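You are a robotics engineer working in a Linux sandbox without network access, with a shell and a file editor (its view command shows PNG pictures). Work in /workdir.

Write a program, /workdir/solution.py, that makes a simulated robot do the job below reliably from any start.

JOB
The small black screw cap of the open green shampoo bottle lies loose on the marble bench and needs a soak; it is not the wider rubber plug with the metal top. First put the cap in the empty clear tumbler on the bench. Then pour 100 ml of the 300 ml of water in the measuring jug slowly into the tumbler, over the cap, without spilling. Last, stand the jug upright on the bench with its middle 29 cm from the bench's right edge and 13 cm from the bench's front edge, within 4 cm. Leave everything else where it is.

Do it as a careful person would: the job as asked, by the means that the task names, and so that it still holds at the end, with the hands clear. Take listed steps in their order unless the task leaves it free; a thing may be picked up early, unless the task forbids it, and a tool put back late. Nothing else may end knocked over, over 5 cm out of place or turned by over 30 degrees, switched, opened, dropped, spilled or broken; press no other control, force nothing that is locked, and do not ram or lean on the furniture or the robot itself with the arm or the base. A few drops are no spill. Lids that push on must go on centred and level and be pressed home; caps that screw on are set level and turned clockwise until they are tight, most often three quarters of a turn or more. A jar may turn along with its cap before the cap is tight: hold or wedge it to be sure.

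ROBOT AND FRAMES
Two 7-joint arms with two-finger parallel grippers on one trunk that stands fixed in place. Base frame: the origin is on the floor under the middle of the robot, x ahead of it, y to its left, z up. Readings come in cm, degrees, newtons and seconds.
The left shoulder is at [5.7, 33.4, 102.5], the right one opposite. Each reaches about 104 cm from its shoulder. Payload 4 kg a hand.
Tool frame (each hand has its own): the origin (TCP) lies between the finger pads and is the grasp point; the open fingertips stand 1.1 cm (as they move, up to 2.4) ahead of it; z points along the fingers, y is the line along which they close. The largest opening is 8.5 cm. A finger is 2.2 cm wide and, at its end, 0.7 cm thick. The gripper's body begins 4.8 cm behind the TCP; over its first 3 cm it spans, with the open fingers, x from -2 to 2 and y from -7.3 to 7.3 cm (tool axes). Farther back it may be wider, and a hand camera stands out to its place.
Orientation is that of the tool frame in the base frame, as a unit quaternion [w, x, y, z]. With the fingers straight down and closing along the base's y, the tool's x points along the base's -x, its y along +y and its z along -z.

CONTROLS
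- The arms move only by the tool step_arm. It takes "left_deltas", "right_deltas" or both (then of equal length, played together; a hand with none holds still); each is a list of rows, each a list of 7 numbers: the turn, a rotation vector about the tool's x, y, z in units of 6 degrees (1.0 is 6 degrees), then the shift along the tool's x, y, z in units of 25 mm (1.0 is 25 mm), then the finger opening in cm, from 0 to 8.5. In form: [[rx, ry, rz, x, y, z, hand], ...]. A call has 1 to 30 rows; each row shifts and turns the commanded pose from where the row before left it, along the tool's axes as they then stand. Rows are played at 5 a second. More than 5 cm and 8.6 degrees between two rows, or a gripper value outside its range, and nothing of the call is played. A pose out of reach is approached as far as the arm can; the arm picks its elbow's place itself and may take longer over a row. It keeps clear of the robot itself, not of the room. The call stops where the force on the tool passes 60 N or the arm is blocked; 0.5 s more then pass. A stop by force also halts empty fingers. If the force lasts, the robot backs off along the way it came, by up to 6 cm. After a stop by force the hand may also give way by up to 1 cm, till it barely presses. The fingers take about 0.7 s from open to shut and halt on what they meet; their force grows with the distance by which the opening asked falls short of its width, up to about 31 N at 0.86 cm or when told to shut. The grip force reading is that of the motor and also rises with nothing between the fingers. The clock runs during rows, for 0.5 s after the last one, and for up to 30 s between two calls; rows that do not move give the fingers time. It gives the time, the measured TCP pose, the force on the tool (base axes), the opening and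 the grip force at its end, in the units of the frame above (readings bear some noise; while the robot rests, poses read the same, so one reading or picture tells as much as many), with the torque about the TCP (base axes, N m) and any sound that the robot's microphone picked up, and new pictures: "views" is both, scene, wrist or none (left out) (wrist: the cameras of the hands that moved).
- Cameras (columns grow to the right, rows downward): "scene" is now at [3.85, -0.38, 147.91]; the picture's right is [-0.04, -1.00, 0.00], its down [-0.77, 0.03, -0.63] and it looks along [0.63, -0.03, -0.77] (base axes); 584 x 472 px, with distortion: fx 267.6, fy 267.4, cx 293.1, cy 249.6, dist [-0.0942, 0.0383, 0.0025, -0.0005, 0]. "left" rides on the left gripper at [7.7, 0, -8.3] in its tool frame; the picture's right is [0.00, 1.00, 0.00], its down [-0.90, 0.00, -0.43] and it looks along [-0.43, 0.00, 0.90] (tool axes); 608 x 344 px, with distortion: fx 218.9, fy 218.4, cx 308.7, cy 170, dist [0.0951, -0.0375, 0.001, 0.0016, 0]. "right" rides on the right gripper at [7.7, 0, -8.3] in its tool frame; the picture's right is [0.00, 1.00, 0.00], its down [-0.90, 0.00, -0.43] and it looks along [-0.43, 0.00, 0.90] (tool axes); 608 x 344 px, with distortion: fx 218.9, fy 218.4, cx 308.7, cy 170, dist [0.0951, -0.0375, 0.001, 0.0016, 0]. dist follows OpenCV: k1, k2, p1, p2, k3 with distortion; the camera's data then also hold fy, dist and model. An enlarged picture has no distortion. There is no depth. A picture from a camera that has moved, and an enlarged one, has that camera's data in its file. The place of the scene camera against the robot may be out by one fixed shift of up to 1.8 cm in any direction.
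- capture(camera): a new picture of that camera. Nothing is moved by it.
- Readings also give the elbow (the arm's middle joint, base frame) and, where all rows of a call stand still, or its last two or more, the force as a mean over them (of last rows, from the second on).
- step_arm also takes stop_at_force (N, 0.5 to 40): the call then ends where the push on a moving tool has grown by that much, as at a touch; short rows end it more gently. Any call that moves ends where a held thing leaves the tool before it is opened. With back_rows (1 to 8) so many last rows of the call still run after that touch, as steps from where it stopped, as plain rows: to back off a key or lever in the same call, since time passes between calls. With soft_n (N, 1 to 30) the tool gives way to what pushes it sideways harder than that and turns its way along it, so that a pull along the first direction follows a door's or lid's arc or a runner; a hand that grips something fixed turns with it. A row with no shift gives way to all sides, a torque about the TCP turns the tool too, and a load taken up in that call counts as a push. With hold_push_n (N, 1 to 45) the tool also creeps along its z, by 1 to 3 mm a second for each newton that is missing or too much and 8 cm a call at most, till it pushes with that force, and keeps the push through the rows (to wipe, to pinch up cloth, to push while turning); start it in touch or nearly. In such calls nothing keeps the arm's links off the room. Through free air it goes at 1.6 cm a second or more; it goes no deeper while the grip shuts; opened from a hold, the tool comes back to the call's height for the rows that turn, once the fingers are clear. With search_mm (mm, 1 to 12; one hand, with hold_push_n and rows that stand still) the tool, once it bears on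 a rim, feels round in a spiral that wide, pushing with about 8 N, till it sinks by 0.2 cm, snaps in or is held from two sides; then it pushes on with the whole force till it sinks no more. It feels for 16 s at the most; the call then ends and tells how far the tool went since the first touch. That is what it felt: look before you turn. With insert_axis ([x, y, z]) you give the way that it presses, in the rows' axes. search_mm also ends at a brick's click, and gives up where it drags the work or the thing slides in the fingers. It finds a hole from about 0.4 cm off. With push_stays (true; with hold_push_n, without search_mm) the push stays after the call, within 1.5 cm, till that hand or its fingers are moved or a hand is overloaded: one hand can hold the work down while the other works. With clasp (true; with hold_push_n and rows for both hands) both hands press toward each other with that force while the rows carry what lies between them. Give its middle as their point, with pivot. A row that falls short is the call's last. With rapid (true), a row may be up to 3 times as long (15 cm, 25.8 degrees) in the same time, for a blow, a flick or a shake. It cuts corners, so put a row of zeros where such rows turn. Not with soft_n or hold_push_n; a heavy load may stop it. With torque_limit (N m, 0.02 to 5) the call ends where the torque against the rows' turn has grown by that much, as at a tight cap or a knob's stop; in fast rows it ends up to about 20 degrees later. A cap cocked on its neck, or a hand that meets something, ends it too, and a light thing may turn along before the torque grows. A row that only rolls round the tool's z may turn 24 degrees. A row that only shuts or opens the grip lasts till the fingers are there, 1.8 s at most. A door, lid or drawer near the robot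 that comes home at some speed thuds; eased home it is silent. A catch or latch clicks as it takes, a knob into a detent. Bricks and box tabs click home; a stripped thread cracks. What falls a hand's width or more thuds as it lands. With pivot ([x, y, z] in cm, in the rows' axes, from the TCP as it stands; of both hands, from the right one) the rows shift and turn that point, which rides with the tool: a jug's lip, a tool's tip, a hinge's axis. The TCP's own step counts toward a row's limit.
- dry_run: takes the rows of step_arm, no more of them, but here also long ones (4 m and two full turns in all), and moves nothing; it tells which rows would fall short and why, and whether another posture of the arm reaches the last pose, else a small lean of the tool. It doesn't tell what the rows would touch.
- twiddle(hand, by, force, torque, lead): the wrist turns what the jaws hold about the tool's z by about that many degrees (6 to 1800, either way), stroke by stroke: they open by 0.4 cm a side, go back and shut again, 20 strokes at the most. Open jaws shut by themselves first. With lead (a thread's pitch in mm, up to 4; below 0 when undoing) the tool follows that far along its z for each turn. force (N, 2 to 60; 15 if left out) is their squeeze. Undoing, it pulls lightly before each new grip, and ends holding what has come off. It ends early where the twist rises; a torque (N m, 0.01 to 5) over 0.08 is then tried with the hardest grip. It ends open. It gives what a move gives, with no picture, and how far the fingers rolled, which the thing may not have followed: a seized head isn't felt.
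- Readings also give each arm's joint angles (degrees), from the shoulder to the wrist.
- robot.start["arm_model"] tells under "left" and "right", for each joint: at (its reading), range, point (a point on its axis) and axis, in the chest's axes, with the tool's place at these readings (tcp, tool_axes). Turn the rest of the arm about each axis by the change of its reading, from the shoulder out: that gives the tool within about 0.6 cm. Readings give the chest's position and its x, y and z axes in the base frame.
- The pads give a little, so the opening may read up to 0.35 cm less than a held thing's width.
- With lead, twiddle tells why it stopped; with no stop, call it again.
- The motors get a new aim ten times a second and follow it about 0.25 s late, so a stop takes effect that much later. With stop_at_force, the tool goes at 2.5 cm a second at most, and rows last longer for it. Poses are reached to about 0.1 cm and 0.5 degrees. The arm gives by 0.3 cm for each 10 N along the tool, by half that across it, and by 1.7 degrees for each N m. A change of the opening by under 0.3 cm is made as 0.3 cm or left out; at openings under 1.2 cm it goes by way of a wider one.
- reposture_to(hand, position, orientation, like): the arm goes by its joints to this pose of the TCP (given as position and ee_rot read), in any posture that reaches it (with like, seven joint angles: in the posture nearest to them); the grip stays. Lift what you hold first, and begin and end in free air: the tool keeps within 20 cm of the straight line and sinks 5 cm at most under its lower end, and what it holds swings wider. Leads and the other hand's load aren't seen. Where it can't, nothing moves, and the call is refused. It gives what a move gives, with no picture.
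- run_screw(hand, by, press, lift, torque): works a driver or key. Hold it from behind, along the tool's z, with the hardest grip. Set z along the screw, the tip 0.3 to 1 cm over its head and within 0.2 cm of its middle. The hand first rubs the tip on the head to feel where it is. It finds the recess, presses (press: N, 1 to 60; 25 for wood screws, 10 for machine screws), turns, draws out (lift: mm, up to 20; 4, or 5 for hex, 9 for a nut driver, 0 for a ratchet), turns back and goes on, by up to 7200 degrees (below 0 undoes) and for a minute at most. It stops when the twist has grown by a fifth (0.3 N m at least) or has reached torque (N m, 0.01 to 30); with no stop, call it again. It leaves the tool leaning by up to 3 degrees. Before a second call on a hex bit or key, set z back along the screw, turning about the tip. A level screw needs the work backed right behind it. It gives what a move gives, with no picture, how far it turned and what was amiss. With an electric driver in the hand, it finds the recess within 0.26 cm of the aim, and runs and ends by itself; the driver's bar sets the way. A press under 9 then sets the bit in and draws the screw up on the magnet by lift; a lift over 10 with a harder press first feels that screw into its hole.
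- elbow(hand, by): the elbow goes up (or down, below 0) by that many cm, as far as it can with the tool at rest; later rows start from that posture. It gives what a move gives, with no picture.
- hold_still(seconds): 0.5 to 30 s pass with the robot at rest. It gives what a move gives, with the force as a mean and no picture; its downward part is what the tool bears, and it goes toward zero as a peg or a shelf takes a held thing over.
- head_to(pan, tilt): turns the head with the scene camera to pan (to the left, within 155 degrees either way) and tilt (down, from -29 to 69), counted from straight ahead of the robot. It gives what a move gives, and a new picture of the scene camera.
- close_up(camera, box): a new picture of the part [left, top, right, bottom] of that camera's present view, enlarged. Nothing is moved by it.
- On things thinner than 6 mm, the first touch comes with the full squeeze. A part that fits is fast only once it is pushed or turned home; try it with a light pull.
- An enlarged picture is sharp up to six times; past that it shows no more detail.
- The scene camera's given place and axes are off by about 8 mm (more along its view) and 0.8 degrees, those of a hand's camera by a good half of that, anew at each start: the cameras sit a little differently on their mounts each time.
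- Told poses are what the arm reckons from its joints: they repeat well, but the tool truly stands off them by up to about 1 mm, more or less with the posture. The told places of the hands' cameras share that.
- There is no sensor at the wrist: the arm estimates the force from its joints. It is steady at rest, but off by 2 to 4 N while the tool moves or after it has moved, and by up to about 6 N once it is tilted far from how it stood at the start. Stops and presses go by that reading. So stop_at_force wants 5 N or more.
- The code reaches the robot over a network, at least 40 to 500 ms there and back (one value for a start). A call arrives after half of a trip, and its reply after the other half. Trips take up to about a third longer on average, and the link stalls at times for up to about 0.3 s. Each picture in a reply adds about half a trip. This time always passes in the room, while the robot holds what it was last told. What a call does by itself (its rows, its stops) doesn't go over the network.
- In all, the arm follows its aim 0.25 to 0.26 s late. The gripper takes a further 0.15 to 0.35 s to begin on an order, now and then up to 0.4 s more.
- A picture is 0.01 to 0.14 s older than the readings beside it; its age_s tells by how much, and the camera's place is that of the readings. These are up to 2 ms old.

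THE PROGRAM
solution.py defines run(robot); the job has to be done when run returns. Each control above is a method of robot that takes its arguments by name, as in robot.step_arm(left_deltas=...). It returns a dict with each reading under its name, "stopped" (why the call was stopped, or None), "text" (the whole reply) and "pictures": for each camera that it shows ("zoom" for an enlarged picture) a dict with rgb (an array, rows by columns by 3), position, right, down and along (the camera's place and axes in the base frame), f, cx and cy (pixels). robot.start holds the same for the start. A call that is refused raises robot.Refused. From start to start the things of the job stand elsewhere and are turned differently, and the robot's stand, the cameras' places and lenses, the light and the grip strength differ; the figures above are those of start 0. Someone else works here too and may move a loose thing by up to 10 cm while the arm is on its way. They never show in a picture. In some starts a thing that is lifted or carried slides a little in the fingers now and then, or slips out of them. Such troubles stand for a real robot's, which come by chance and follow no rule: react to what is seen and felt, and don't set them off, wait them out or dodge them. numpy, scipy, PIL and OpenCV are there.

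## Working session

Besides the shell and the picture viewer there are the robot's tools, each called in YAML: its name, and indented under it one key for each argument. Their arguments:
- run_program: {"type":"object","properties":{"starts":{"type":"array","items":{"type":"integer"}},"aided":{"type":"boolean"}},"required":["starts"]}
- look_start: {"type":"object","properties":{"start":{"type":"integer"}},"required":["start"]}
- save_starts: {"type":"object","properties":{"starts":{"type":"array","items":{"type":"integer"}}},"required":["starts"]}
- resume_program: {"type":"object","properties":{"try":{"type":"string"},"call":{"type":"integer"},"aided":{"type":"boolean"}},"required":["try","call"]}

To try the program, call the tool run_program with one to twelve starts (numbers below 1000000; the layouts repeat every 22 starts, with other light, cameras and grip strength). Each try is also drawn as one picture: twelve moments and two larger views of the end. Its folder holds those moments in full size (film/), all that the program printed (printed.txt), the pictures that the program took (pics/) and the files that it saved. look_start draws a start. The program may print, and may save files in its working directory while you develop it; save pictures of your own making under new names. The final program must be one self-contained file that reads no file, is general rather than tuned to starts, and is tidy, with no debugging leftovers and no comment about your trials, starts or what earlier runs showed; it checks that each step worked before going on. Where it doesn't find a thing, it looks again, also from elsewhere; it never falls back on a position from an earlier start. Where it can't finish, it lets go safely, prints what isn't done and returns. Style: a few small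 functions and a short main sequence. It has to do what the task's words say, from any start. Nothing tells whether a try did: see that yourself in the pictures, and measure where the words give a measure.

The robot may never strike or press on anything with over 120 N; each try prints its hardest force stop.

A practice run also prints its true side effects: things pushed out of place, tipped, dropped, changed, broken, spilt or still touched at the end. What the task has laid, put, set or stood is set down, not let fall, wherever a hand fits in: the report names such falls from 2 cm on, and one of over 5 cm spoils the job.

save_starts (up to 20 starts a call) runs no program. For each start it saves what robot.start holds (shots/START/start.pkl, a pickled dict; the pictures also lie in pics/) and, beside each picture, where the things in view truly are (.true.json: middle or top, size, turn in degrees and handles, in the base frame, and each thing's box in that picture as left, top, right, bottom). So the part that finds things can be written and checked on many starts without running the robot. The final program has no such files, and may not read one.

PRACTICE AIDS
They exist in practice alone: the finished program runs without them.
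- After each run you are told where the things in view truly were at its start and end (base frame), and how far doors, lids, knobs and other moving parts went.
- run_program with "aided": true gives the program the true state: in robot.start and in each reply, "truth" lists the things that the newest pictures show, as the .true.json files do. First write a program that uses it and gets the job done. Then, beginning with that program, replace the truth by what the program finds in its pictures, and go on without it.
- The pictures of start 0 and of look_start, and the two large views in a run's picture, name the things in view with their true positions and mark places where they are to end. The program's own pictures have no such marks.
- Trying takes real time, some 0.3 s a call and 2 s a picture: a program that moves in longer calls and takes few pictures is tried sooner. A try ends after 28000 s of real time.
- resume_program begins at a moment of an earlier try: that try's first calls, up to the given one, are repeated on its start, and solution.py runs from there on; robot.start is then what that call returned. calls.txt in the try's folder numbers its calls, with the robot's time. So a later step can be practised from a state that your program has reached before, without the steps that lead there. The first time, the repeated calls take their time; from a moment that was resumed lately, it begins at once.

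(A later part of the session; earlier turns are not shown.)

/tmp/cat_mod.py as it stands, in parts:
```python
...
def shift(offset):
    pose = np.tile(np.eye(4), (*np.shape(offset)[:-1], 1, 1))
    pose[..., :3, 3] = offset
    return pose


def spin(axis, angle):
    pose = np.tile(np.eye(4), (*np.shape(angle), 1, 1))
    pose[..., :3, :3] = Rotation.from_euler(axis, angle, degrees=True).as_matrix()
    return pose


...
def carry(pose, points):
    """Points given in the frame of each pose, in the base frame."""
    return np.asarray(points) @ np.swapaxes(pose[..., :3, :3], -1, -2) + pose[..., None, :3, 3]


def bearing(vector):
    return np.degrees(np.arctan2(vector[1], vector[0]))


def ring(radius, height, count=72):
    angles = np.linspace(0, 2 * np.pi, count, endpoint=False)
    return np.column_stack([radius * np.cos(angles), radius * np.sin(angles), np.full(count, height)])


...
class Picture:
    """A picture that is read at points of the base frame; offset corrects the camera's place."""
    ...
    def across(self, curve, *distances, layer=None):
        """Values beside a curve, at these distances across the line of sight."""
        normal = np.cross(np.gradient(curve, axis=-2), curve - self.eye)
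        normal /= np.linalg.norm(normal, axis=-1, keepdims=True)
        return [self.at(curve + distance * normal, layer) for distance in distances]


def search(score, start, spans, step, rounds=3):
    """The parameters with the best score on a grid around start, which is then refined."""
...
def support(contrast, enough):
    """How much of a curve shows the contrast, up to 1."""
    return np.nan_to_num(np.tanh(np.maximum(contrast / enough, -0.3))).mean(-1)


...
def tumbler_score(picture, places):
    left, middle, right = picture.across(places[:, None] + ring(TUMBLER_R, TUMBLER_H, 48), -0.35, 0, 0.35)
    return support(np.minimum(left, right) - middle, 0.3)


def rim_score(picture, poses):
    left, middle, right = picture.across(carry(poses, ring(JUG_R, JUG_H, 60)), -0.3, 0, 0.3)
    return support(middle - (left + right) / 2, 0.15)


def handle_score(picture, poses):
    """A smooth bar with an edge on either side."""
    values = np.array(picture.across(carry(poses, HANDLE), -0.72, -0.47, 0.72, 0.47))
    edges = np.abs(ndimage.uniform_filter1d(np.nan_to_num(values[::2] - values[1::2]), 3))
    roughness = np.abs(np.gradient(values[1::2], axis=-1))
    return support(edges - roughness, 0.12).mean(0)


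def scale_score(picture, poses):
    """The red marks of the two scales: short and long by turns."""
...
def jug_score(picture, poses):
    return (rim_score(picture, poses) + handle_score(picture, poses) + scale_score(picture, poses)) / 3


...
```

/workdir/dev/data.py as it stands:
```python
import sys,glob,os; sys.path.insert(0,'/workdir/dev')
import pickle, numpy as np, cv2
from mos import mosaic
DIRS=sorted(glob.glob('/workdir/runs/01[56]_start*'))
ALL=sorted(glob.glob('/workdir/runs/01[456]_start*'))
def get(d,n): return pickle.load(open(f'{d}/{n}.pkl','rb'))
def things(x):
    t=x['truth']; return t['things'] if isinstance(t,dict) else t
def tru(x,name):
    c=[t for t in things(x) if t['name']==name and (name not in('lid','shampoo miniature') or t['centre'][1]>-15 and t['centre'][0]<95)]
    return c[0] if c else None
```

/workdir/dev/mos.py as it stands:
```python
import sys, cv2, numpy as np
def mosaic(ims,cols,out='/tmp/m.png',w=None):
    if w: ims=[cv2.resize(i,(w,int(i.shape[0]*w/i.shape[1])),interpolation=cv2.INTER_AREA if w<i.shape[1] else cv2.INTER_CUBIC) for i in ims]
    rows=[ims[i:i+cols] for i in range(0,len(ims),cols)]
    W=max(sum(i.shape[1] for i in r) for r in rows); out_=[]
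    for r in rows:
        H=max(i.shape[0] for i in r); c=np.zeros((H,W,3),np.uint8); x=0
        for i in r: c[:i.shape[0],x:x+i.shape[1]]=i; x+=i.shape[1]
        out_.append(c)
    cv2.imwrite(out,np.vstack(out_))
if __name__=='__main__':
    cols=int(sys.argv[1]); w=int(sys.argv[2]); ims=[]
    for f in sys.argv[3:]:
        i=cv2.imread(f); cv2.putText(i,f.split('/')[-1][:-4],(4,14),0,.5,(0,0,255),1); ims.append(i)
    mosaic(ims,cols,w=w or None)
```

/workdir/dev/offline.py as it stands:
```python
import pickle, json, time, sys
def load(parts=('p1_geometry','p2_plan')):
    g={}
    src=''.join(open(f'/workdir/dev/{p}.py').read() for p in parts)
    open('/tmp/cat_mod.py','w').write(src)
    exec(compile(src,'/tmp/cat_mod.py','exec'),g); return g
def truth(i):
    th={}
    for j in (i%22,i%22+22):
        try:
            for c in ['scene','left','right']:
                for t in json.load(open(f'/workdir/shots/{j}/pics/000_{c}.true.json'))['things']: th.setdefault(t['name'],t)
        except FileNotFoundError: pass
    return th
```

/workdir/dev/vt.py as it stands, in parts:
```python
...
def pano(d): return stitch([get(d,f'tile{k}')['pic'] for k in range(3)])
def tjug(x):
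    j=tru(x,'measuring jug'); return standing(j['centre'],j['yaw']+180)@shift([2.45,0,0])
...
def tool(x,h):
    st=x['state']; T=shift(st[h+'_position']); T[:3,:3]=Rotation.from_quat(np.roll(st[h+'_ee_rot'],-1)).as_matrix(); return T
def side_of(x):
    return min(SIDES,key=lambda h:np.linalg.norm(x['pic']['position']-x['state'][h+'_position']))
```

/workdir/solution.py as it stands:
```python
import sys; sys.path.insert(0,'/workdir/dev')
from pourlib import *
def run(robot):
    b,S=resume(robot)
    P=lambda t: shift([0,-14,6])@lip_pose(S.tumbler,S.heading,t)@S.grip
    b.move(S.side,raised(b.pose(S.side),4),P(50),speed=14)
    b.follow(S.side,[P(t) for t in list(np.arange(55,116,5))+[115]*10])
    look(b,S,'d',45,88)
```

View /tmp/m.png

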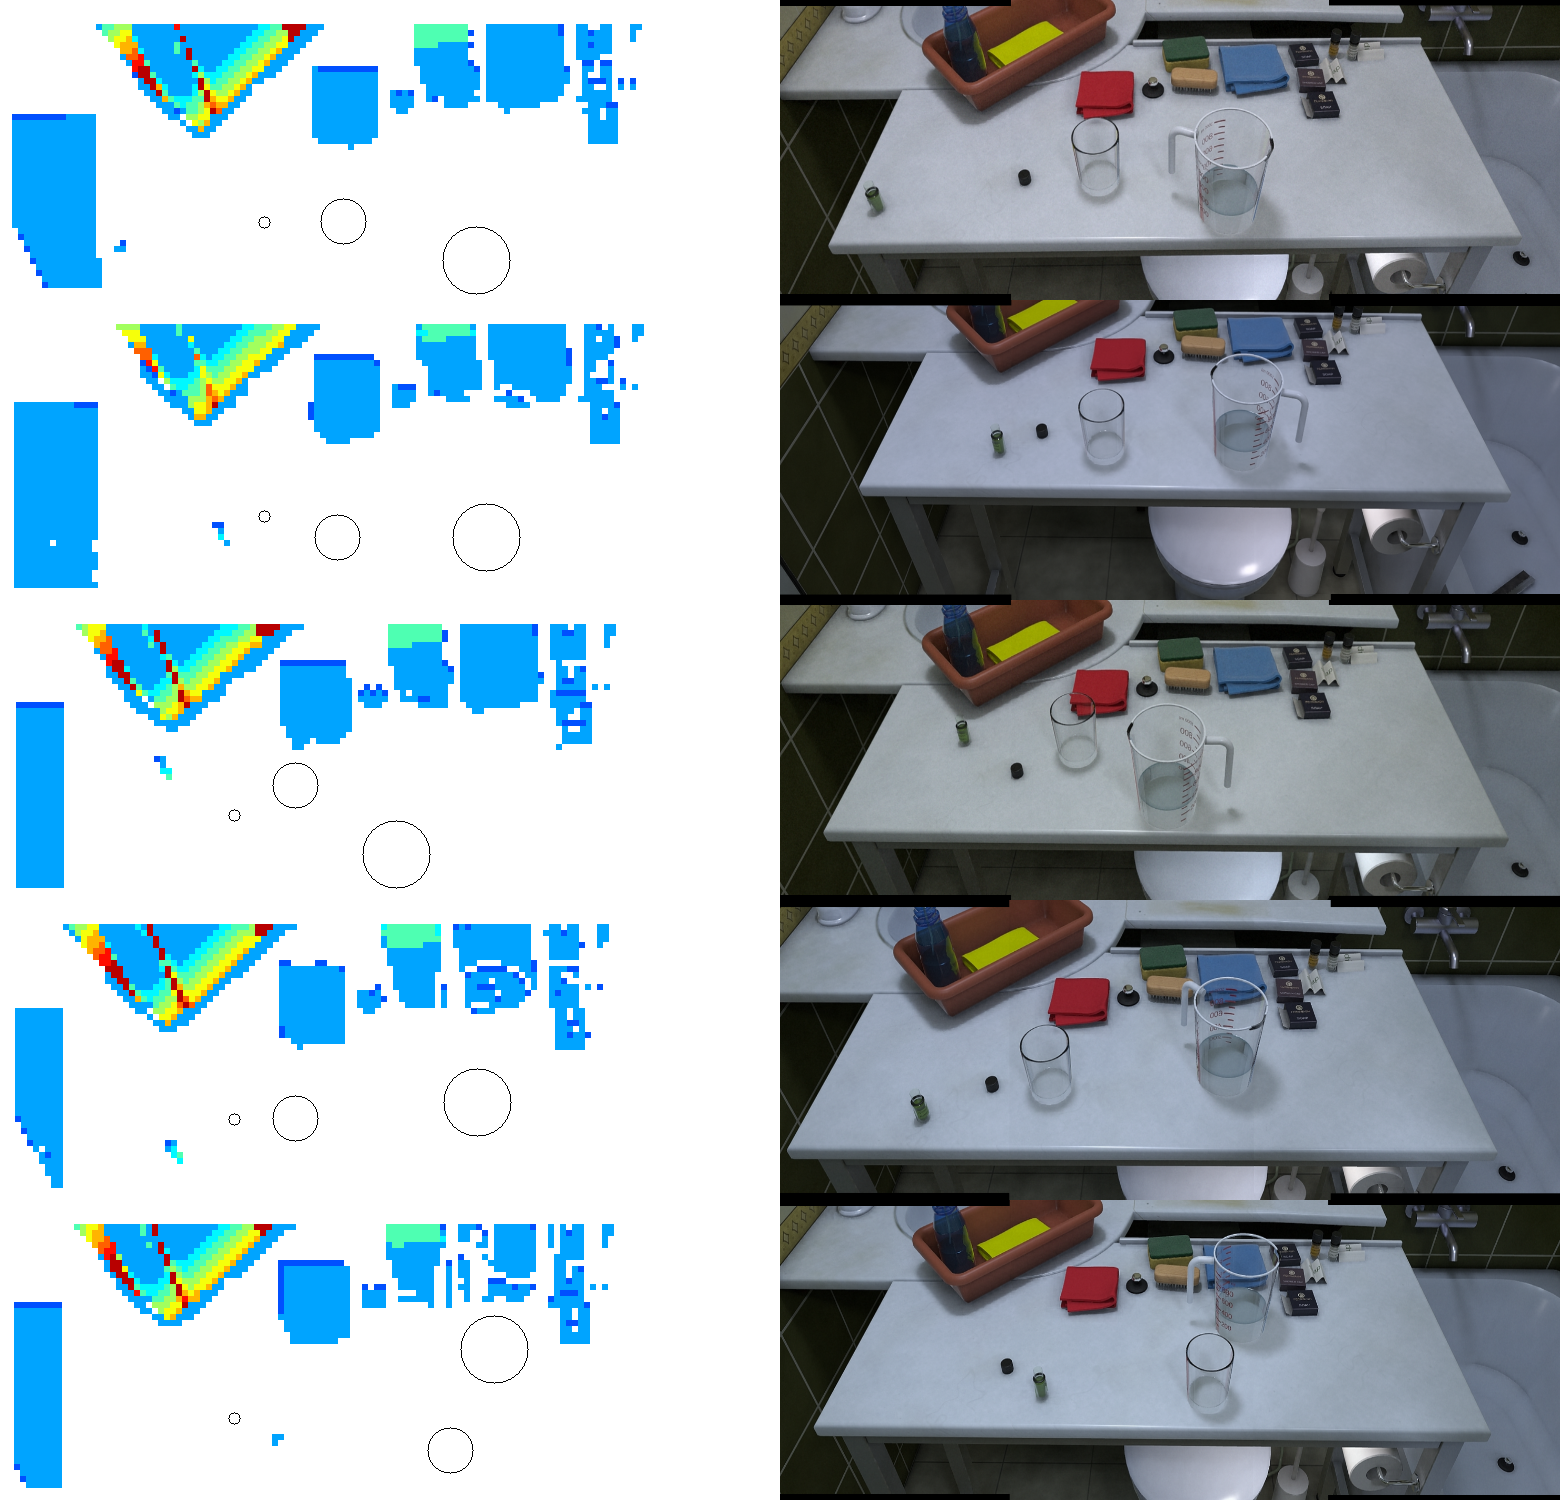

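```bash
cd /workdir; ls runs; ls runs/017* runs/018* runs/019* | head -100; cat /tmp/t2.py; cat dev/pourlib.py; cat dev/gather.py; cat /tmp/t1.py
```

```text
002_start1
004_start0
005_start10
006_start0
007_start0
008_start9
009_start9
010_start9
011_start14
012_start5
013_start5
014_start110
014_start111
014_start112
014_start113
015_start114
015_start115
015_start116
015_start117
015_start118
015_start119
015_start120
015_start121
015_start122
015_start123
015_start124
015_start125
016_start126
016_start127
016_start128
016_start129
016_start130
016_start131
016_start132
016_start133
017_start5
018_start5
019_start5
runs/017_start5:
calls.txt
film
film.png
pics
printed.txt
q00.pkl
q00.png
q01.pkl
q01.png
q02.pkl
q02.png
q03.pkl
q03.png
q04.pkl
q04.png
q05.pkl
q05.png
q06.pkl
q06.png
q07.pkl
q07.png
q08.pkl
q08.png
solution.py

runs/018_start5:
calls.txt
d.pkl
d.png
film
film.png
pics
printed.txt
solution.py

runs/019_start5:
calls.txt
d.pkl
d.png
film
film.png
pics
printed.txt
solution.py
import sys; sys.path.insert(0,'/workdir/dev')
from vt import *
L=[('runs/017_start5',f'q{k:02d}') for k in range(9)]
ims=[]
for d,n in L:
    x=get(d,n); P=Picture(x['pic']); t=tru(x,'tumbler') if x['truth'] else None; tt=np.array([*(t['centre'][:2] if t else (68.6,17.8)),80])
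    T,_=search(lambda p:tumbler_score(P,p),tt,[5,4,0],.3); T,st=search(lambda p:tumbler_score(P,p),T,[3,1.5,3],.15)
    front=bearing(P.eye-T)
    a,z=np.meshgrid(np.radians(front+np.arange(-90,90,.6)),np.arange(6,-.5,-.025)); r=3.2+.045*z
    pts=T+np.stack([r*np.cos(a),r*np.sin(a),z],-1)
    im=np.stack([P.at(pts,P.colour[...,k]) for k in(2,1,0)],-1); im=np.nan_to_num(im-np.nanmedian(im,(0,1))); im=np.clip(im*330+150,0,255).astype(np.uint8)
    for h in range(6): cv2.line(im,(0,int((6-h)*40)),(12,int((6-h)*40)),(0,0,255))
    cv2.putText(im,n,(20,14),0,.5,(0,0,255)); ims.append(np.pad(im,((3,3),(3,3),(0,0))))
mosaic(ims,5,w=300)
import sys; sys.path.insert(0,'/workdir/dev')
from aided import *
def resume(robot,start=5):
    st=pickle.load(open(f'/workdir/shots/{start}/start.pkl','rb'))
    real=robot.start; merged={**st,**real}; merged['arm_model']=st['arm_model']
    class R:
        def __getattr__(s,k): return merged if k=='start' else getattr(robot,k)
    b=Bot(R()); S=Record(**pickle.load(open('/workdir/dev/pourstate.pkl','rb')))
    b.opening[S.side]=0; b.call('hold_still',seconds=.5)
    return b,S
def tilt_of(b,S):
    J=b.pose(S.side)@np.linalg.inv(S.grip); return np.degrees(np.arccos(J[2,2]))
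def ramp(b,S,tilts):
    st=b.follow(S.side,[lip_pose(S.tumbler,S.heading,t,S.lift)@S.grip for t in tilts])
    print('t',b.state['time_s'],'tilt',round(tilt_of(b,S),2),st,flush=True)
def look(b,S,name,size=20,z=87):
    zoom_at(b,'scene',S.ps,[*S.tumbler,z],size,name)
import sys; sys.path.insert(0,'/workdir/dev')
from aided import *
import os
def upd(v,r):
    t=r['truth']; t=t['things'] if isinstance(t,dict) else t; moved=[]
    for x in t:
        if x['name']=='lid' and x['centre'][1]>-2 and x['centre'][2]<84:
            if np.linalg.norm(v.cap-x['centre'][:2])>1: moved.append(('cap',v.cap,x['centre']))
            v.cap=np.array(x['centre'][:2])
        if x['name']=='tumbler':
            if np.linalg.norm(v.tumbler-x['centre'][:2])>1: moved.append(('tum',v.tumbler,x['centre']))
            v.tumbler=np.array(x['centre'][:2])
        if x['name']=='measuring jug':
            j=standing(x['centre'],x['yaw']+180)@shift([2.45,0,0])
            if gap(j,v.jug)>1: moved.append(('jug',v.jug[:2,3],j[:2,3],bearing(v.jug[:2,0]),bearing(j[:2,0])))
            v.jug=j
    return moved
def run(robot):
    b=Bot(robot)
    try: work(b)
    except Trouble as e: print('TROUBLE',e)
    for s in SIDES:
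        if b.pose(s)[2,3]<105: b.move(s,level(b.pose(s),28),speed=22)
        b.park(s)
    b.call('head_to',pan=150,tilt=-20)
def work(b):
    T0=time.time(); log=open('times.txt','w'); call=b.call
    def timed(c,**k):
        t=time.time(); r=call(c,**k); print(c,r.get('time_s'),round(time.time()-t,1),file=log,flush=True); return r
    b.call=timed
    def see(cam,name):
        r=b.call('capture',camera=cam); keep(b,name,r,cam); m=[x for x in upd(v,r) if not(x[0]=='cap' and name in('c3','t1','j1','j2','scene2'))]
        if m: print('MOVED at',name,b.state['time_s'],m)
        return m
    for s in SIDES: b.park(s)
    r=b.call('head_to',pan=0,tilt=42); v=true_view(r); ps=keep(b,'scene',r,'scene')
    for k,y in enumerate((42,0,-42)): zoom_at(b,'scene',ps,[78,y,81],46,f'tile{k}')
    zoom_at(b,'scene',ps,carry(v.jug,[[0,0,7]])[0],26,'jugz')
    try:
        h='left'; b.opening[h]=4.4; b.grip(h,4.4)
        c=plan_cap(b.arms[h],v); b.swing(h,c.first)
        if see(h,'c1'): c=plan_cap(b.arms[h],v); b.swing(h,c.first)
        b.move(h,level(c.grasp,8))
        if see(h,'c2'): b.move(h,level(c.grasp,22)); c=plan_cap(b.arms[h],v); b.swing(h,c.first); b.move(h,level(c.grasp,8))
        b.move(h,c.grasp); w=b.grip(h,0)
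        if w<1.5: print('missed',w); see(h,'miss')
        b.move(h,level(c.grasp,17),level(drop_pose(v.tumbler,*c.drop),17)); see(h,'t1')
        d=drop_pose(v.tumbler,*c.drop); b.move(h,level(d,13),d); b.grip(h,2.7); b.move(h,level(d,22))
    except Trouble as e:
        print('trouble',e,b.state['time_s'],b.pose(h)[:3,3]); see(h,'lost'); b.move(h,level(b.pose(h),22))
    b.park(h); see('scene','scene2')
    zoom_at(b,'scene',ps,[*v.tumbler,87],22,'tumz')
    p=plan_job(b.arms.values(),v,False) or cheapest(sum((plan_grasps(a,v,(0,)) for a in b.arms.values()),[]))
    if not p: print('no grasp'); return
    h=p.arm.side; b.grip(h,3.6); g=v.jug@p.grip; pickle.dump(p.grip,open('grip.dat','wb'))
    b.swing(h,p.first)
    if see(h,'j1'): return
    b.move(h,backed(g,7)); see(h,'j2')
    zoom_at(b,'scene',ps,carry(v.jug,[[0,0,7]])[0],26,'jugz2')
    print(h,'real',round(time.time()-T0),time.strftime('%X'))
import sys; sys.path.insert(0,'/workdir/dev')
from vt import *
O=pickle.load(open('/tmp/O.pkl','rb')); rng=np.random.default_rng(0); Z=[]
for d in ALL:
    x=get(d,'scene'); P=Picture(pano(d)); J=tjug(x); yaw=bearing(J[:2,0]); tj=J[:3,3]
    c,s=search(lambda p:rim_score(P,shift(p)),tj,[5,4,0],.3); c,s=search(lambda p:rim_score(P,shift(p)),c,[3,1.5,3],.15)
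    ys=np.arange(-180,180,1.); T=shift(c)@spin('z',yaw+ys); sh,ss=handle_score(P,T),scale_score(P,T); sc=sh+ss; k=sc.argmax(); sec=sc[abs(ys)>15].max()
    x=get(d,'j2'); h=side_of(x); H=Picture(x['pic'],tool(x,h)[:3,:3]@O[d,'j2']); t=time.time()
    G=J@shift([*rng.uniform(-1,1,2),0])@spin('z',rng.uniform(-4,4))
    def poses(p): return G@shift(p[:,:3])@spin('z',p[:,3])
    b,s2=search(lambda p:jug_score(H,poses(p)),[0,0,0,0],[2,2,.2,7],[.2,.2,.2,1.5])
    F=poses(b[None]); e=np.linalg.inv(J)@F[0]
    print(d[-3:],'yaw',ys[k],ys[sh.argmax()],ys[ss.argmax()],np.array([sh[k],ss[k],sc[k],sec]),'| hand',e[:3,3],round(bearing(e[:2,0]),1),'bar',(carry(e,[BAR])[0]-BAR)[:2],np.r_[rim_score(H,F),handle_score(H,F),scale_score(H,F)],round(time.time()-t,1))
```

```bash
cd /workdir; python3 /tmp/t2.py; cp /tmp/m.png /tmp/m1.png; python3 dev/mos.py 5 300 runs/017_start5/q0*.png; python3 -c "
import cv2,numpy as np
a=cv2.imread('/tmp/m1.png');b=cv2.imread('/tmp/m.png');cv2.imwrite('/tmp/m.png',np.vstack([a,b]))"; cat runs/017_start5/printed.txt runs/017_start5/solution.py
```

```text
t 71.9 tilt 65.65 None
t 73.4 tilt 67.06 None
t 75.8 tilt 68.12 None
t 78.1 tilt 69.13 None
t 79.7 tilt 70.15 None
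t 81.9 tilt 54.09 None
413.0379014015198
import sys; sys.path.insert(0,'/workdir/dev')
from pourlib import *
def run(robot):
    b,S=resume(robot); t0=time.time()
    look(b,S,'q00',16,85)
    ramp(b,S,np.r_[np.linspace(45,60,9)[1:],np.linspace(60,66,13)[1:]]); look(b,S,'q01',16,85)
    for k,t in enumerate((67,68,69,70)):
        ramp(b,S,[t-.5,t]); look(b,S,f'q{k+2:02d}',16,85)
    ramp(b,S,[68,64,59,55,54]); look(b,S,'q06',16,85)
    b.call('hold_still',seconds=1); look(b,S,'q07',16,85)
    b.call('hold_still',seconds=2); look(b,S,'q08',30,85)
    print(time.time()-t0)
    b.call('head_to',pan=150,tilt=-20)
```

View /tmp/m.png

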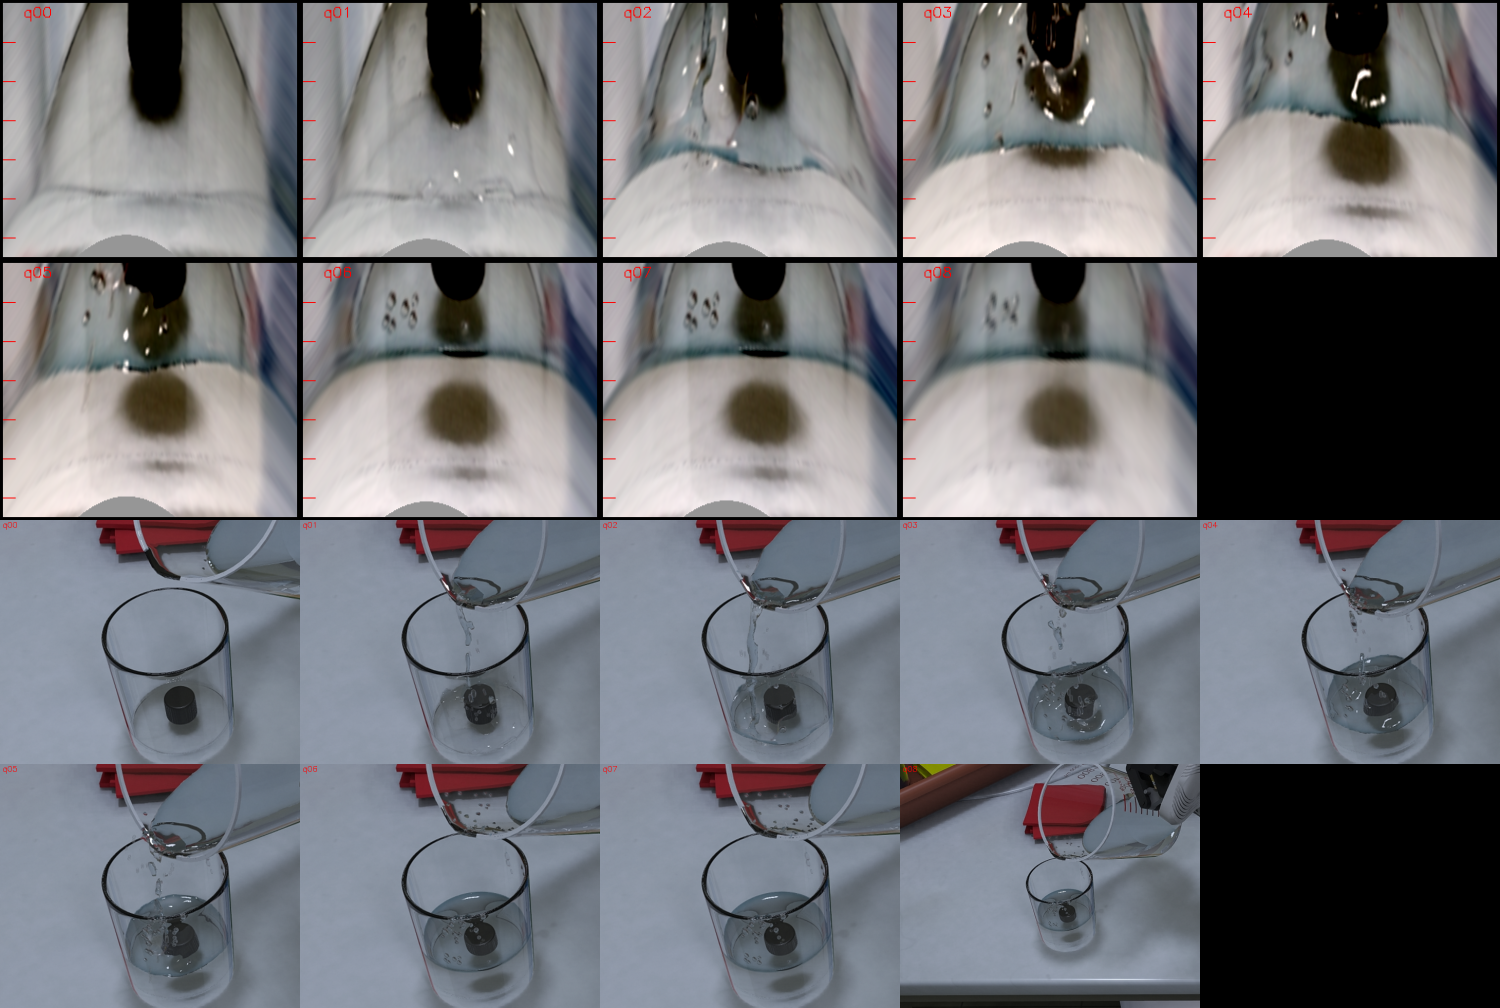

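```bash
cd /workdir; cat > /tmp/t4.py <<'E'
import sys; sys.path.insert(0,'/workdir/dev')
from vt import *
def water_line(picture, foot):
    heights = np.arange(0.5, 7, 0.02)
    angles = np.radians(bearing(picture.eye - foot) + np.arange(-54, 55, 2))[:, None]
    radii = 3.2 + 0.045 * heights
    wall = foot + np.stack(np.broadcast_arrays(radii * np.cos(angles), radii * np.sin(angles), heights), -1)
    red, green, blue = np.moveaxis(picture.colour, 2, 0)
    out=[]
    for layer in (-red,(green+blue)/2-red):
        step = ndimage.gaussian_filter1d(picture.at(wall, layer), 7, order=1)*17.5
        out.append(np.nan_to_num(np.clip(step,-1,1)))
    s=np.clip(out[0]+2*out[1],-.1,.4).mean(0)
    k=s.argmax()
    return heights[k], s[k], np.median(out[0][:,k]),np.median(out[1][:,k]), s[abs(heights-heights[k])>.6].max()
L=[('runs/017_start5',f'q{k:02d}') for k in range(9)]+[(d,'tumz') for d in ALL]
for d,n in L:
    x=get(d,n); P=Picture(x['pic']); t=tru(x,'tumbler') if x['truth'] else None; tt=np.array([*(t['centre'][:2] if t else (68.6,17.8)),80])
    T,_=search(lambda p:tumbler_score(P,p),tt,[5,4,0],.3); T,st=search(lambda p:tumbler_score(P,p),T,[3,1.5,3],.15)
    print(d[-3:],n,round(st,2),np.array(water_line(P,T)))
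E
python3 /tmp/t4.py
cat > /tmp/t5.py <<'E'
import sys; sys.path.insert(0,'/workdir/dev')
from vt import *
O=pickle.load(open('/tmp/O.pkl','rb'))
def cap_score(picture, places):
    sight = places - picture.eye
    sideways = np.cross(sight, picture.axes[1])
    axes = np.stack([sideways, np.cross(sight, sideways)], 1)
    circle = ring(1, 0, 12)[:, :2] @ (axes / np.linalg.norm(axes, axis=2, keepdims=True))
    core, inner, edge, near, far = (picture.at(places[:, None] + radius * circle) for radius in (0.25, 0.7, 1.0, 1.4, 1.85))
    black = np.maximum(core, inner).max(1, keepdims=True)
    around = np.sort(np.maximum(near,far),1)[:,:4]
    return 0.8 * support(around - black, 0.6) + 0.2 * support(near - edge, 1.5)
E=[]
for d in DIRS:
    x=get(d,'scene'); P=Picture(pano(d)); tt=np.array([*tru(x,'tumbler')['centre'][:2],80]); J=tjug(x); cap=np.array(tru(x,'lid')['centre'])
    T0,_=search(lambda p:tumbler_score(P,p),tt,[5,4,0],.3); T,st=search(lambda p:tumbler_score(P,p),T0,[3,1.5,3],.15)
    c0,s=search(lambda p:rim_score(P,shift(p)),J[:3,3],[5,4,0],.3); c,s=search(lambda p:rim_score(P,shift(p)),c0,[3,1.5,3],.15)
    E.append(np.r_[(T0-tt+c0-J[:3,3])[:2]/2,(T-tt+c-J[:3,3])/2])
    off=(tt-T+J[:3,3]-c)/2; P.eye+=off; f,r=cap[0]-12,cap[1]-83
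    def two(P,span=[25,56,0]):
        C,sc=search(lambda p:cap_score(P,p),[f+25,r+56,80.85],span,.4)
        C2,sc2=search(lambda p:np.where(np.linalg.norm(p-C,axis=1)>3,cap_score(P,p),0),[f+25,r+56,80.85],span,.4)
        return f'{(C-cap)[:2]} {sc:.2f} 2nd {C2[:2]-[f,r]} {sc2:.2f}'
    o=two(P)
    x=get(d,'c1'); H=Picture(x['pic'],tool(x,'left')[:3,:3]@O[d,'c1']); o+=' | c1 '+two(H)
    x=get(d,'c2'); H=Picture(x['pic'],tool(x,'left')[:3,:3]@O[d,'c2']); C,sc=search(lambda p:cap_score(H,p),[*cap[:2],80.85],[2,2,0],.2); o+=f' | c2 {(C-cap)[:2]} {sc:.2f}'
    x=get(d,'tumz'); Z=Picture(x['pic'],off); t2=np.array([*tru(x,'tumbler')['centre'][:2],80]); T,_=search(lambda p:tumbler_score(Z,p),t2,[2,2,0],.3)
    C,sc=search(lambda p:cap_score(Z,p),T+[0,0,1.95],[6,6,0],.3); o+=f' | in {(C-T)[:2]} {sc:.2f}'
    print(d[-3:],o)
E=np.array(E); print(E.mean(0),E.std(0),np.abs(E).max(0))
E
python3 /tmp/t5.py
```

```text
rt5 q00 1.0 [4.08 0.1  0.03 0.   0.07]
rt5 q01 0.8 [ 4.    0.1   0.03 -0.    0.06]
rt5 q02 0.84 [1.7  0.11 0.05 0.01 0.09]
rt5 q03 0.77 [2.24 0.27 0.14 0.07 0.07]
rt5 q04 0.78 [2.96 0.22 0.11 0.06 0.09]
rt5 q05 0.74 [3.32 0.3  0.16 0.07 0.08]
rt5 q06 0.82 [3.5  0.37 0.26 0.06 0.07]
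rt5 q07 0.82 [3.5  0.37 0.24 0.07 0.07]
rt5 q08 0.8 [3.46 0.35 0.24 0.06 0.07]
110 tumz 0.99 [4.2  0.1  0.03 0.   0.06]
111 tumz 0.81 [ 5.14  0.11  0.02 -0.    0.07]
112 tumz 0.99 [2.5  0.11 0.01 0.   0.03]
113 tumz 1.0 [ 3.48  0.09  0.01 -0.    0.09]
114 tumz 0.76 [ 4.02  0.08  0.04 -0.    0.08]
115 tumz 0.99 [4.02 0.1  0.03 0.   0.07]
116 tumz 0.99 [4.26 0.1  0.02 0.   0.06]
117 tumz 0.98 [4.04 0.1  0.05 0.   0.08]
118 tumz 0.99 [4.52 0.1  0.05 0.   0.08]
119 tumz 0.88 [2.28 0.11 0.01 0.   0.03]
120 tumz 0.86 [ 3.38  0.1   0.03 -0.    0.1 ]
121 tumz 0.85 [ 3.44  0.11  0.06 -0.    0.1 ]
122 tumz 1.0 [4.16 0.1  0.02 0.   0.07]
123 tumz 0.98 [0.78 0.11 0.05 0.   0.1 ]
124 tumz 0.78 [4.02 0.11 0.04 0.   0.09]
125 tumz 0.98 [3.58 0.11 0.03 0.   0.1 ]
126 tumz 0.96 [5.22 0.09 0.04 0.   0.07]
127 tumz 0.82 [ 3.88  0.1   0.04 -0.    0.09]
128 tumz 0.91 [ 4.62  0.1   0.03 -0.    0.08]
129 tumz 0.77 [ 3.46  0.11  0.04 -0.    0.1 ]
130 tumz 0.99 [ 4.    0.1   0.03 -0.    0.06]
131 tumz 0.84 [ 3.58  0.1   0.04 -0.    0.07]
132 tumz 1.0 [4.12 0.1  0.03 0.   0.06]
133 tumz 0.81 [4.94 0.1  0.02 0.   0.06]
114 [-0.24 -0.47] 0.90 2nd [33.27 59.56] 0.45 | c1 [0.16 0.02] 0.84 2nd [  6.07 108.76] 0.38 | c2 [0.31 0.  ] 0.83 | in [ 2.1  -0.57] 0.69
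115 [ 0.07 -0.38] 0.90 2nd [32.96 59.07] 0.44 | c1 [0.16 0.02] 0.78 2nd [ 5.8  94.27] 0.50 | c2 [0.22 0.09] 0.81 | in [0.47 0.  ] 0.75
116 [-0.11 -0.6 ] 0.90 2nd [33.18 58.89] 0.44 | c1 [0.24 0.29] 0.80 2nd [ 18.69 104.27] 0.42 | c2 [0.71 0.18] 0.73 | in [0.4  0.03] 0.73
117 [ 0.38 -0.16] 0.90 2nd [33.36 59.16] 0.44 | c1 [-0.16 -0.16] 0.72 2nd [ 6.64 90.67] 0.30 | c2 [-0.02 -0.04] 0.85 | in [ 0.27 -0.87] 0.79
118 [-0.02 -0.42] 0.91 2nd [33.   59.02] 0.45 | c1 [0.11 0.07] 0.78 2nd [  8.56 103.96] 0.46 | c2 [0.07 0.04] 0.84 | in [ 0.07 -0.17] 0.77
119 [ 0.33 -0.33] 0.90 2nd [40.29 48.49] 0.47 | c1 [0.29 0.07] 0.77 2nd [12.51 88.84] 0.38 | c2 [0.09 0.  ] 0.85 | in [-1.3  -1.07] 0.85
120 [-0.16 -0.16] 0.90 2nd [32.51 59.02] 0.45 | c1 [0.24 0.07] 0.77 2nd [19.58 95.33] 0.50 | c2 [0.02 0.04] 0.83 | in [ 0.5 -0.5] 0.82
121 [-0.02 -0.24] 0.91 2nd [33.04 59.29] 0.44 | c1 [0.2 0.2] 0.68 2nd [ 44.24 110.58] 0.19 | c2 [0.04 0.  ] 0.83 | in [ 0.5  -0.37] 0.80
122 [-0.29 -0.47] 0.90 2nd [32.91 59.07] 0.43 | c1 [0.24 0.2 ] 0.78 2nd [-0.02 73.47] 0.20 | c2 [0.38 0.07] 0.80 | in [-0.03 -0.3 ] 0.74
123 [-0.02 -0.16] 0.90 2nd [32.91 59.47] 0.45 | c1 [ 0.11 -0.2 ] 0.80 2nd [ 5.49 93.73] 0.44 | c2 [0.07 0.02] 0.86 | in [-0.2  -0.17] 0.82
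124 [ 0.38 -0.16] 0.90 2nd [33.53 59.24] 0.43 | c1 [0.16 0.02] 0.74 2nd [ 2.96 99.73] 0.35 | c2 [0.02 0.09] 0.85 | in [ 0.53 -0.77] 0.79
125 [ 0.29 -0.02] 0.90 2nd [32.96 59.51] 0.44 | c1 [ 37.8  -17.67] 0.73 2nd [11.98 83.16] 0.65 | c2 [-0.16 -0.11] 0.72 | in [-0.47  0.13] 0.81
126 [ 0.33 -0.2 ] 0.91 2nd [32.91 47.64] 0.54 | c1 [0.02 0.11] 0.79 2nd [ 6.16 75.69] 0.20 | c2 [0.02 0.07] 0.84 | in [ 1.87 -1.  ] 0.74
127 [-0.02 -0.33] 0.90 2nd [32.96 59.11] 0.44 | c1 [0.11 0.02] 0.81 2nd [  9.8  107.29] 0.41 | c2 [0.76 0.02] 0.72 | in [ 0.83 -0.57] 0.81
128 [ 0.11 -0.11] 0.90 2nd [33.04 59.38] 0.49 | c1 [ 21.13 -21.09] 0.69 2nd [11.8  83.11] 0.59 | c2 [0.33 0.4 ] 0.56 | in [0.3  1.03] 0.80
129 [0.2  0.11] 0.90 2nd [ 5.36 94.76] 0.45 | c1 [0.24 0.11] 0.73 2nd [29.62 29.33] 0.55 | c2 [0.24 0.07] 0.83 | in [ 0.7  -0.13] 0.82
130 [-0.51 -0.16] 0.90 2nd [32.51 59.42] 0.44 | c1 [ 0.24 -0.07] 0.77 2nd [10.96 44.93] 0.06 | c2 [0.16 0.09] 0.82 | in [0.27 0.  ] 0.73
131 [0.2  0.07] 0.91 2nd [31.84 50.67] 0.59 | c1 [ 0.16 -0.11] 0.71 2nd [12.6  70.13] 0.15 | c2 [ 0.02 -0.13] 0.80 | in [ 0.93 -1.3 ] 0.75
132 [-0.47 -0.29] 0.90 2nd [26.29 25.11] 0.61 | c1 [0.38 0.24] 0.79 2nd [-0.02 74.76] 0.10 | c2 [0.47 0.13] 0.73 | in [-0.6 -0.2] 0.75
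133 [-0.16 -0.11] 0.89 2nd [32.6  59.24] 0.44 | c1 [ 0.11 -0.11] 0.83 2nd [ 4.33 90.09] 0.48 | c2 [ 0.24 -0.09] 0.82 | in [ 1.6  -0.97] 0.74
[-1.32  0.02 -0.87 -0.04 -0.36] [1.25 0.9  0.72 0.85 0.73] [3.87 1.7  1.97 1.7  1.92]
```

```bash
cd /workdir; cat > /tmp/t6.py <<'E'
import sys; sys.path.insert(0,'/workdir/dev')
from vt import *
O=pickle.load(open('/tmp/O.pkl','rb')); rng=np.random.default_rng(0)
def spout_score(picture, poses):
    arc = ring(JUG_R + 0.05, JUG_H - 0.1, 120)[np.arange(-3, 4)]
    left, middle, right = picture.across(carry(poses, arc), -0.4, 0, 0.4)
    return support((left + right) / 2 - middle, 0.3)
for d in ALL:
    x=get(d,'scene'); J=tjug(x); yaw=bearing(J[:2,0]); tj=J[:3,3]; o=d[-3:]
    for P in (Picture(pano(d)),Picture(get(d,'jugz')['pic'])):
        c,s=search(lambda p:rim_score(P,shift(p)),tj,[5,4,0],.3); c,s=search(lambda p:rim_score(P,shift(p)),c,[3,1.5,3],.15)
        ys=np.arange(-180,180,1.); T=shift(c)@spin('z',yaw+ys); sh,ss,sp=handle_score(P,T),scale_score(P,T),spout_score(P,T)
        for sc in (sh+ss,sh+ss+sp/2):
            k=sc.argmax(); sec=sc[abs(ys)>15].max(); o+=f' {ys[k]:3.0f} {sc[k]:.2f}/{sec:.2f}'
        o+=' |'
    x=get(d,'j1'); h=side_of(x); H=Picture(x['pic'],tool(x,h)[:3,:3]@O[d,'j2']); t=time.time()
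    G=J@shift([*rng.uniform(-1.5,1.5,2),0])@spin('z',rng.uniform(-4,4))
    def poses(p): return G@shift(p[:,:3])@spin('z',p[:,3])
    b,s2=search(lambda p:jug_score(H,poses(p)),[0,0,0,0],[3,3,0,8],[.25,.25,.2,2])
    F=poses(b[None]); e=np.linalg.inv(J)@F[0]
    print(o,e[:2,3],round(bearing(e[:2,0]),1),'bar',(carry(e,[BAR])[0]-BAR)[:2],np.r_[rim_score(H,F),handle_score(H,F),scale_score(H,F)],round(time.time()-t,1))
E
python3 /tmp/t6.py; python3 dev/mos.py 4 390 runs/015_start1{14,15,16,17,18,19}/j1.png runs/015_start1{14,15,16,17,18,19}/j2.png
```

```text
110  -1 1.13/0.35  -1 0.98/0.21 |  -1 1.31/0.39  -1 1.16/0.25 | [-0.05  0.37] 2.1 bar [-0.04 -0.  ] [0.26 0.81 0.  ] 1.0
111   2 0.55/0.37   3 0.43/0.22 |   3 0.60/0.45   3 0.50/0.31 | [-0.21 -0.32] -2.9 bar [-0.2   0.19] [ 0.26  0.56 -0.  ] 0.6
112   6 0.92/0.38  -2 1.17/0.45 |  -2 1.08/0.52  -2 1.46/0.49 | [ 0.05 -0.06] -0.8 bar [0.05 0.07] [0.35 0.69 0.01] 0.6
113  -2 0.77/0.23  -2 0.86/0.38 |  -2 0.86/0.25  -2 0.87/0.41 | [-0.08  0.26] 0.5 bar [-0.08  0.18] [0.16 0.39 0.01] 0.6
114  -3 0.69/0.14  -3 1.13/0.36 |  -3 0.70/0.20  -3 1.16/0.36 | [-0.2   0.28] 2.7 bar [-0.19 -0.2 ] [0.26 0.68 0.  ] 0.6
115   0 0.88/0.34   0 0.85/0.19 |   0 0.82/0.33   0 0.80/0.27 | [ 0.01 -0.1 ] -1.9 bar [0.01 0.23] [ 0.26  0.62 -0.  ] 0.9
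116  -2 1.09/0.41  -2 1.47/0.43 |  -2 1.15/0.48  -2 1.57/0.61 | [-0.03  0.01] 0.2 bar [-0.03 -0.03] [ 0.28  0.4  -0.  ] 0.6
117   5 0.81/0.45   5 1.19/0.74 |   7 0.81/0.44  -2 1.19/0.68 | [ 0.12 -0.71] -4.4 bar [0.15 0.05] [0.19 0.53 0.  ] 0.6
118  -1 0.95/0.38  -1 0.84/0.24 |  -1 1.21/0.48  -1 1.12/0.33 | [-0.05 -0.29] -2.2 bar [-0.04  0.1 ] [0.29 0.36 0.  ] 0.7
119   0 1.05/0.37   0 1.04/0.22 |   0 1.08/0.36   0 1.13/0.21 | [-0.02  0.16] 0.8 bar [-0.02  0.03] [0.31 0.74 0.01] 0.7
120   1 0.88/0.40   1 1.34/0.57 |  -3 0.76/0.43  -3 1.26/0.64 | [-0.3  -0.37] -2.9 bar [-0.29  0.14] [ 0.25  0.81 -0.  ] 0.8
121   2 1.01/0.44   2 1.01/0.36 |   2 1.22/0.49   2 1.19/0.48 | [-0.11  0.32] 1.4 bar [-0.1   0.08] [ 0.25  0.54 -0.01] 0.7
122   0 0.83/0.39   0 0.70/0.25 |  -1 0.81/0.46   0 0.74/0.32 | [ 0.17 -0.07] -1.2 bar [0.17 0.14] [0.35 0.43 0.  ] 0.7
123   0 0.94/0.41   1 0.87/0.38 |   1 0.98/0.46   1 0.92/0.40 | [-0.26  0.29] 2.8 bar [-0.25 -0.2 ] [ 0.14  0.43 -0.  ] 0.6
124  -2 0.63/0.26  -1 0.81/0.24 |  -4 0.72/0.23  -4 0.91/0.25 | [0.1  0.29] 1.1 bar [0.1 0.1] [0.17 0.63 0.  ] 0.6
125  -1 0.92/0.32  -1 1.17/0.18 |  -1 1.25/0.50  -1 1.51/0.36 | [ 0.33 -0.17] 1.2 bar [ 0.33 -0.38] [ 0.41  0.31 -0.  ] 0.6
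126  -2 0.99/0.41  -2 0.88/0.48 |  -2 1.04/0.54   9 1.10/0.59 | [0.05 0.47] 3.2 bar [ 0.07 -0.09] [0.46 0.32 0.  ] 1.0
127   1 0.70/0.22   1 0.57/0.16 |   1 0.85/0.32   1 0.71/0.35 | [-0.3  -0.57] -4.0 bar [-0.28  0.13] [0.31 0.69 0.01] 0.7
128  -2 1.28/0.55  -2 1.17/0.41 |  -2 1.33/0.56  -2 1.20/0.41 | [ 0.29 -0.53] -2.8 bar [ 0.3  -0.03] [ 0.24  0.6  -0.  ] 1.0
129  -2 1.23/0.54  -2 1.13/0.39 |  -2 1.26/0.61  -2 1.15/0.46 | [ 0.11 -0.43] -2.7 bar [0.12 0.05] [0.35 0.73 0.  ] 0.8
130  -2 0.92/0.46  -2 1.42/0.68 |  -2 1.05/0.49  -2 1.43/0.70 | [-0.12 -0.47] -1.9 bar [-0.12 -0.13] [0.21 0.62 0.  ] 0.8
131   2 1.02/0.49   2 0.87/0.43 |   1 1.12/0.57   1 0.98/0.45 | [ 0.18 -0.22] -3.1 bar [0.19 0.32] [ 0.22  0.69 -0.  ] 0.6
132   0 0.97/0.27   0 0.82/0.13 |  -1 1.12/0.33  -1 0.98/0.32 | [-0.17  0.28] 0.5 bar [-0.17  0.2 ] [ 0.29  0.8  -0.  ] 0.7
133   2 0.46/0.42   2 0.33/0.27 |   2 0.62/0.43   2 0.49/0.35 | [-0.07  0.87] 5.6 bar [-0.02 -0.12] [ 0.24  0.39 -0.  ] 0.7
```

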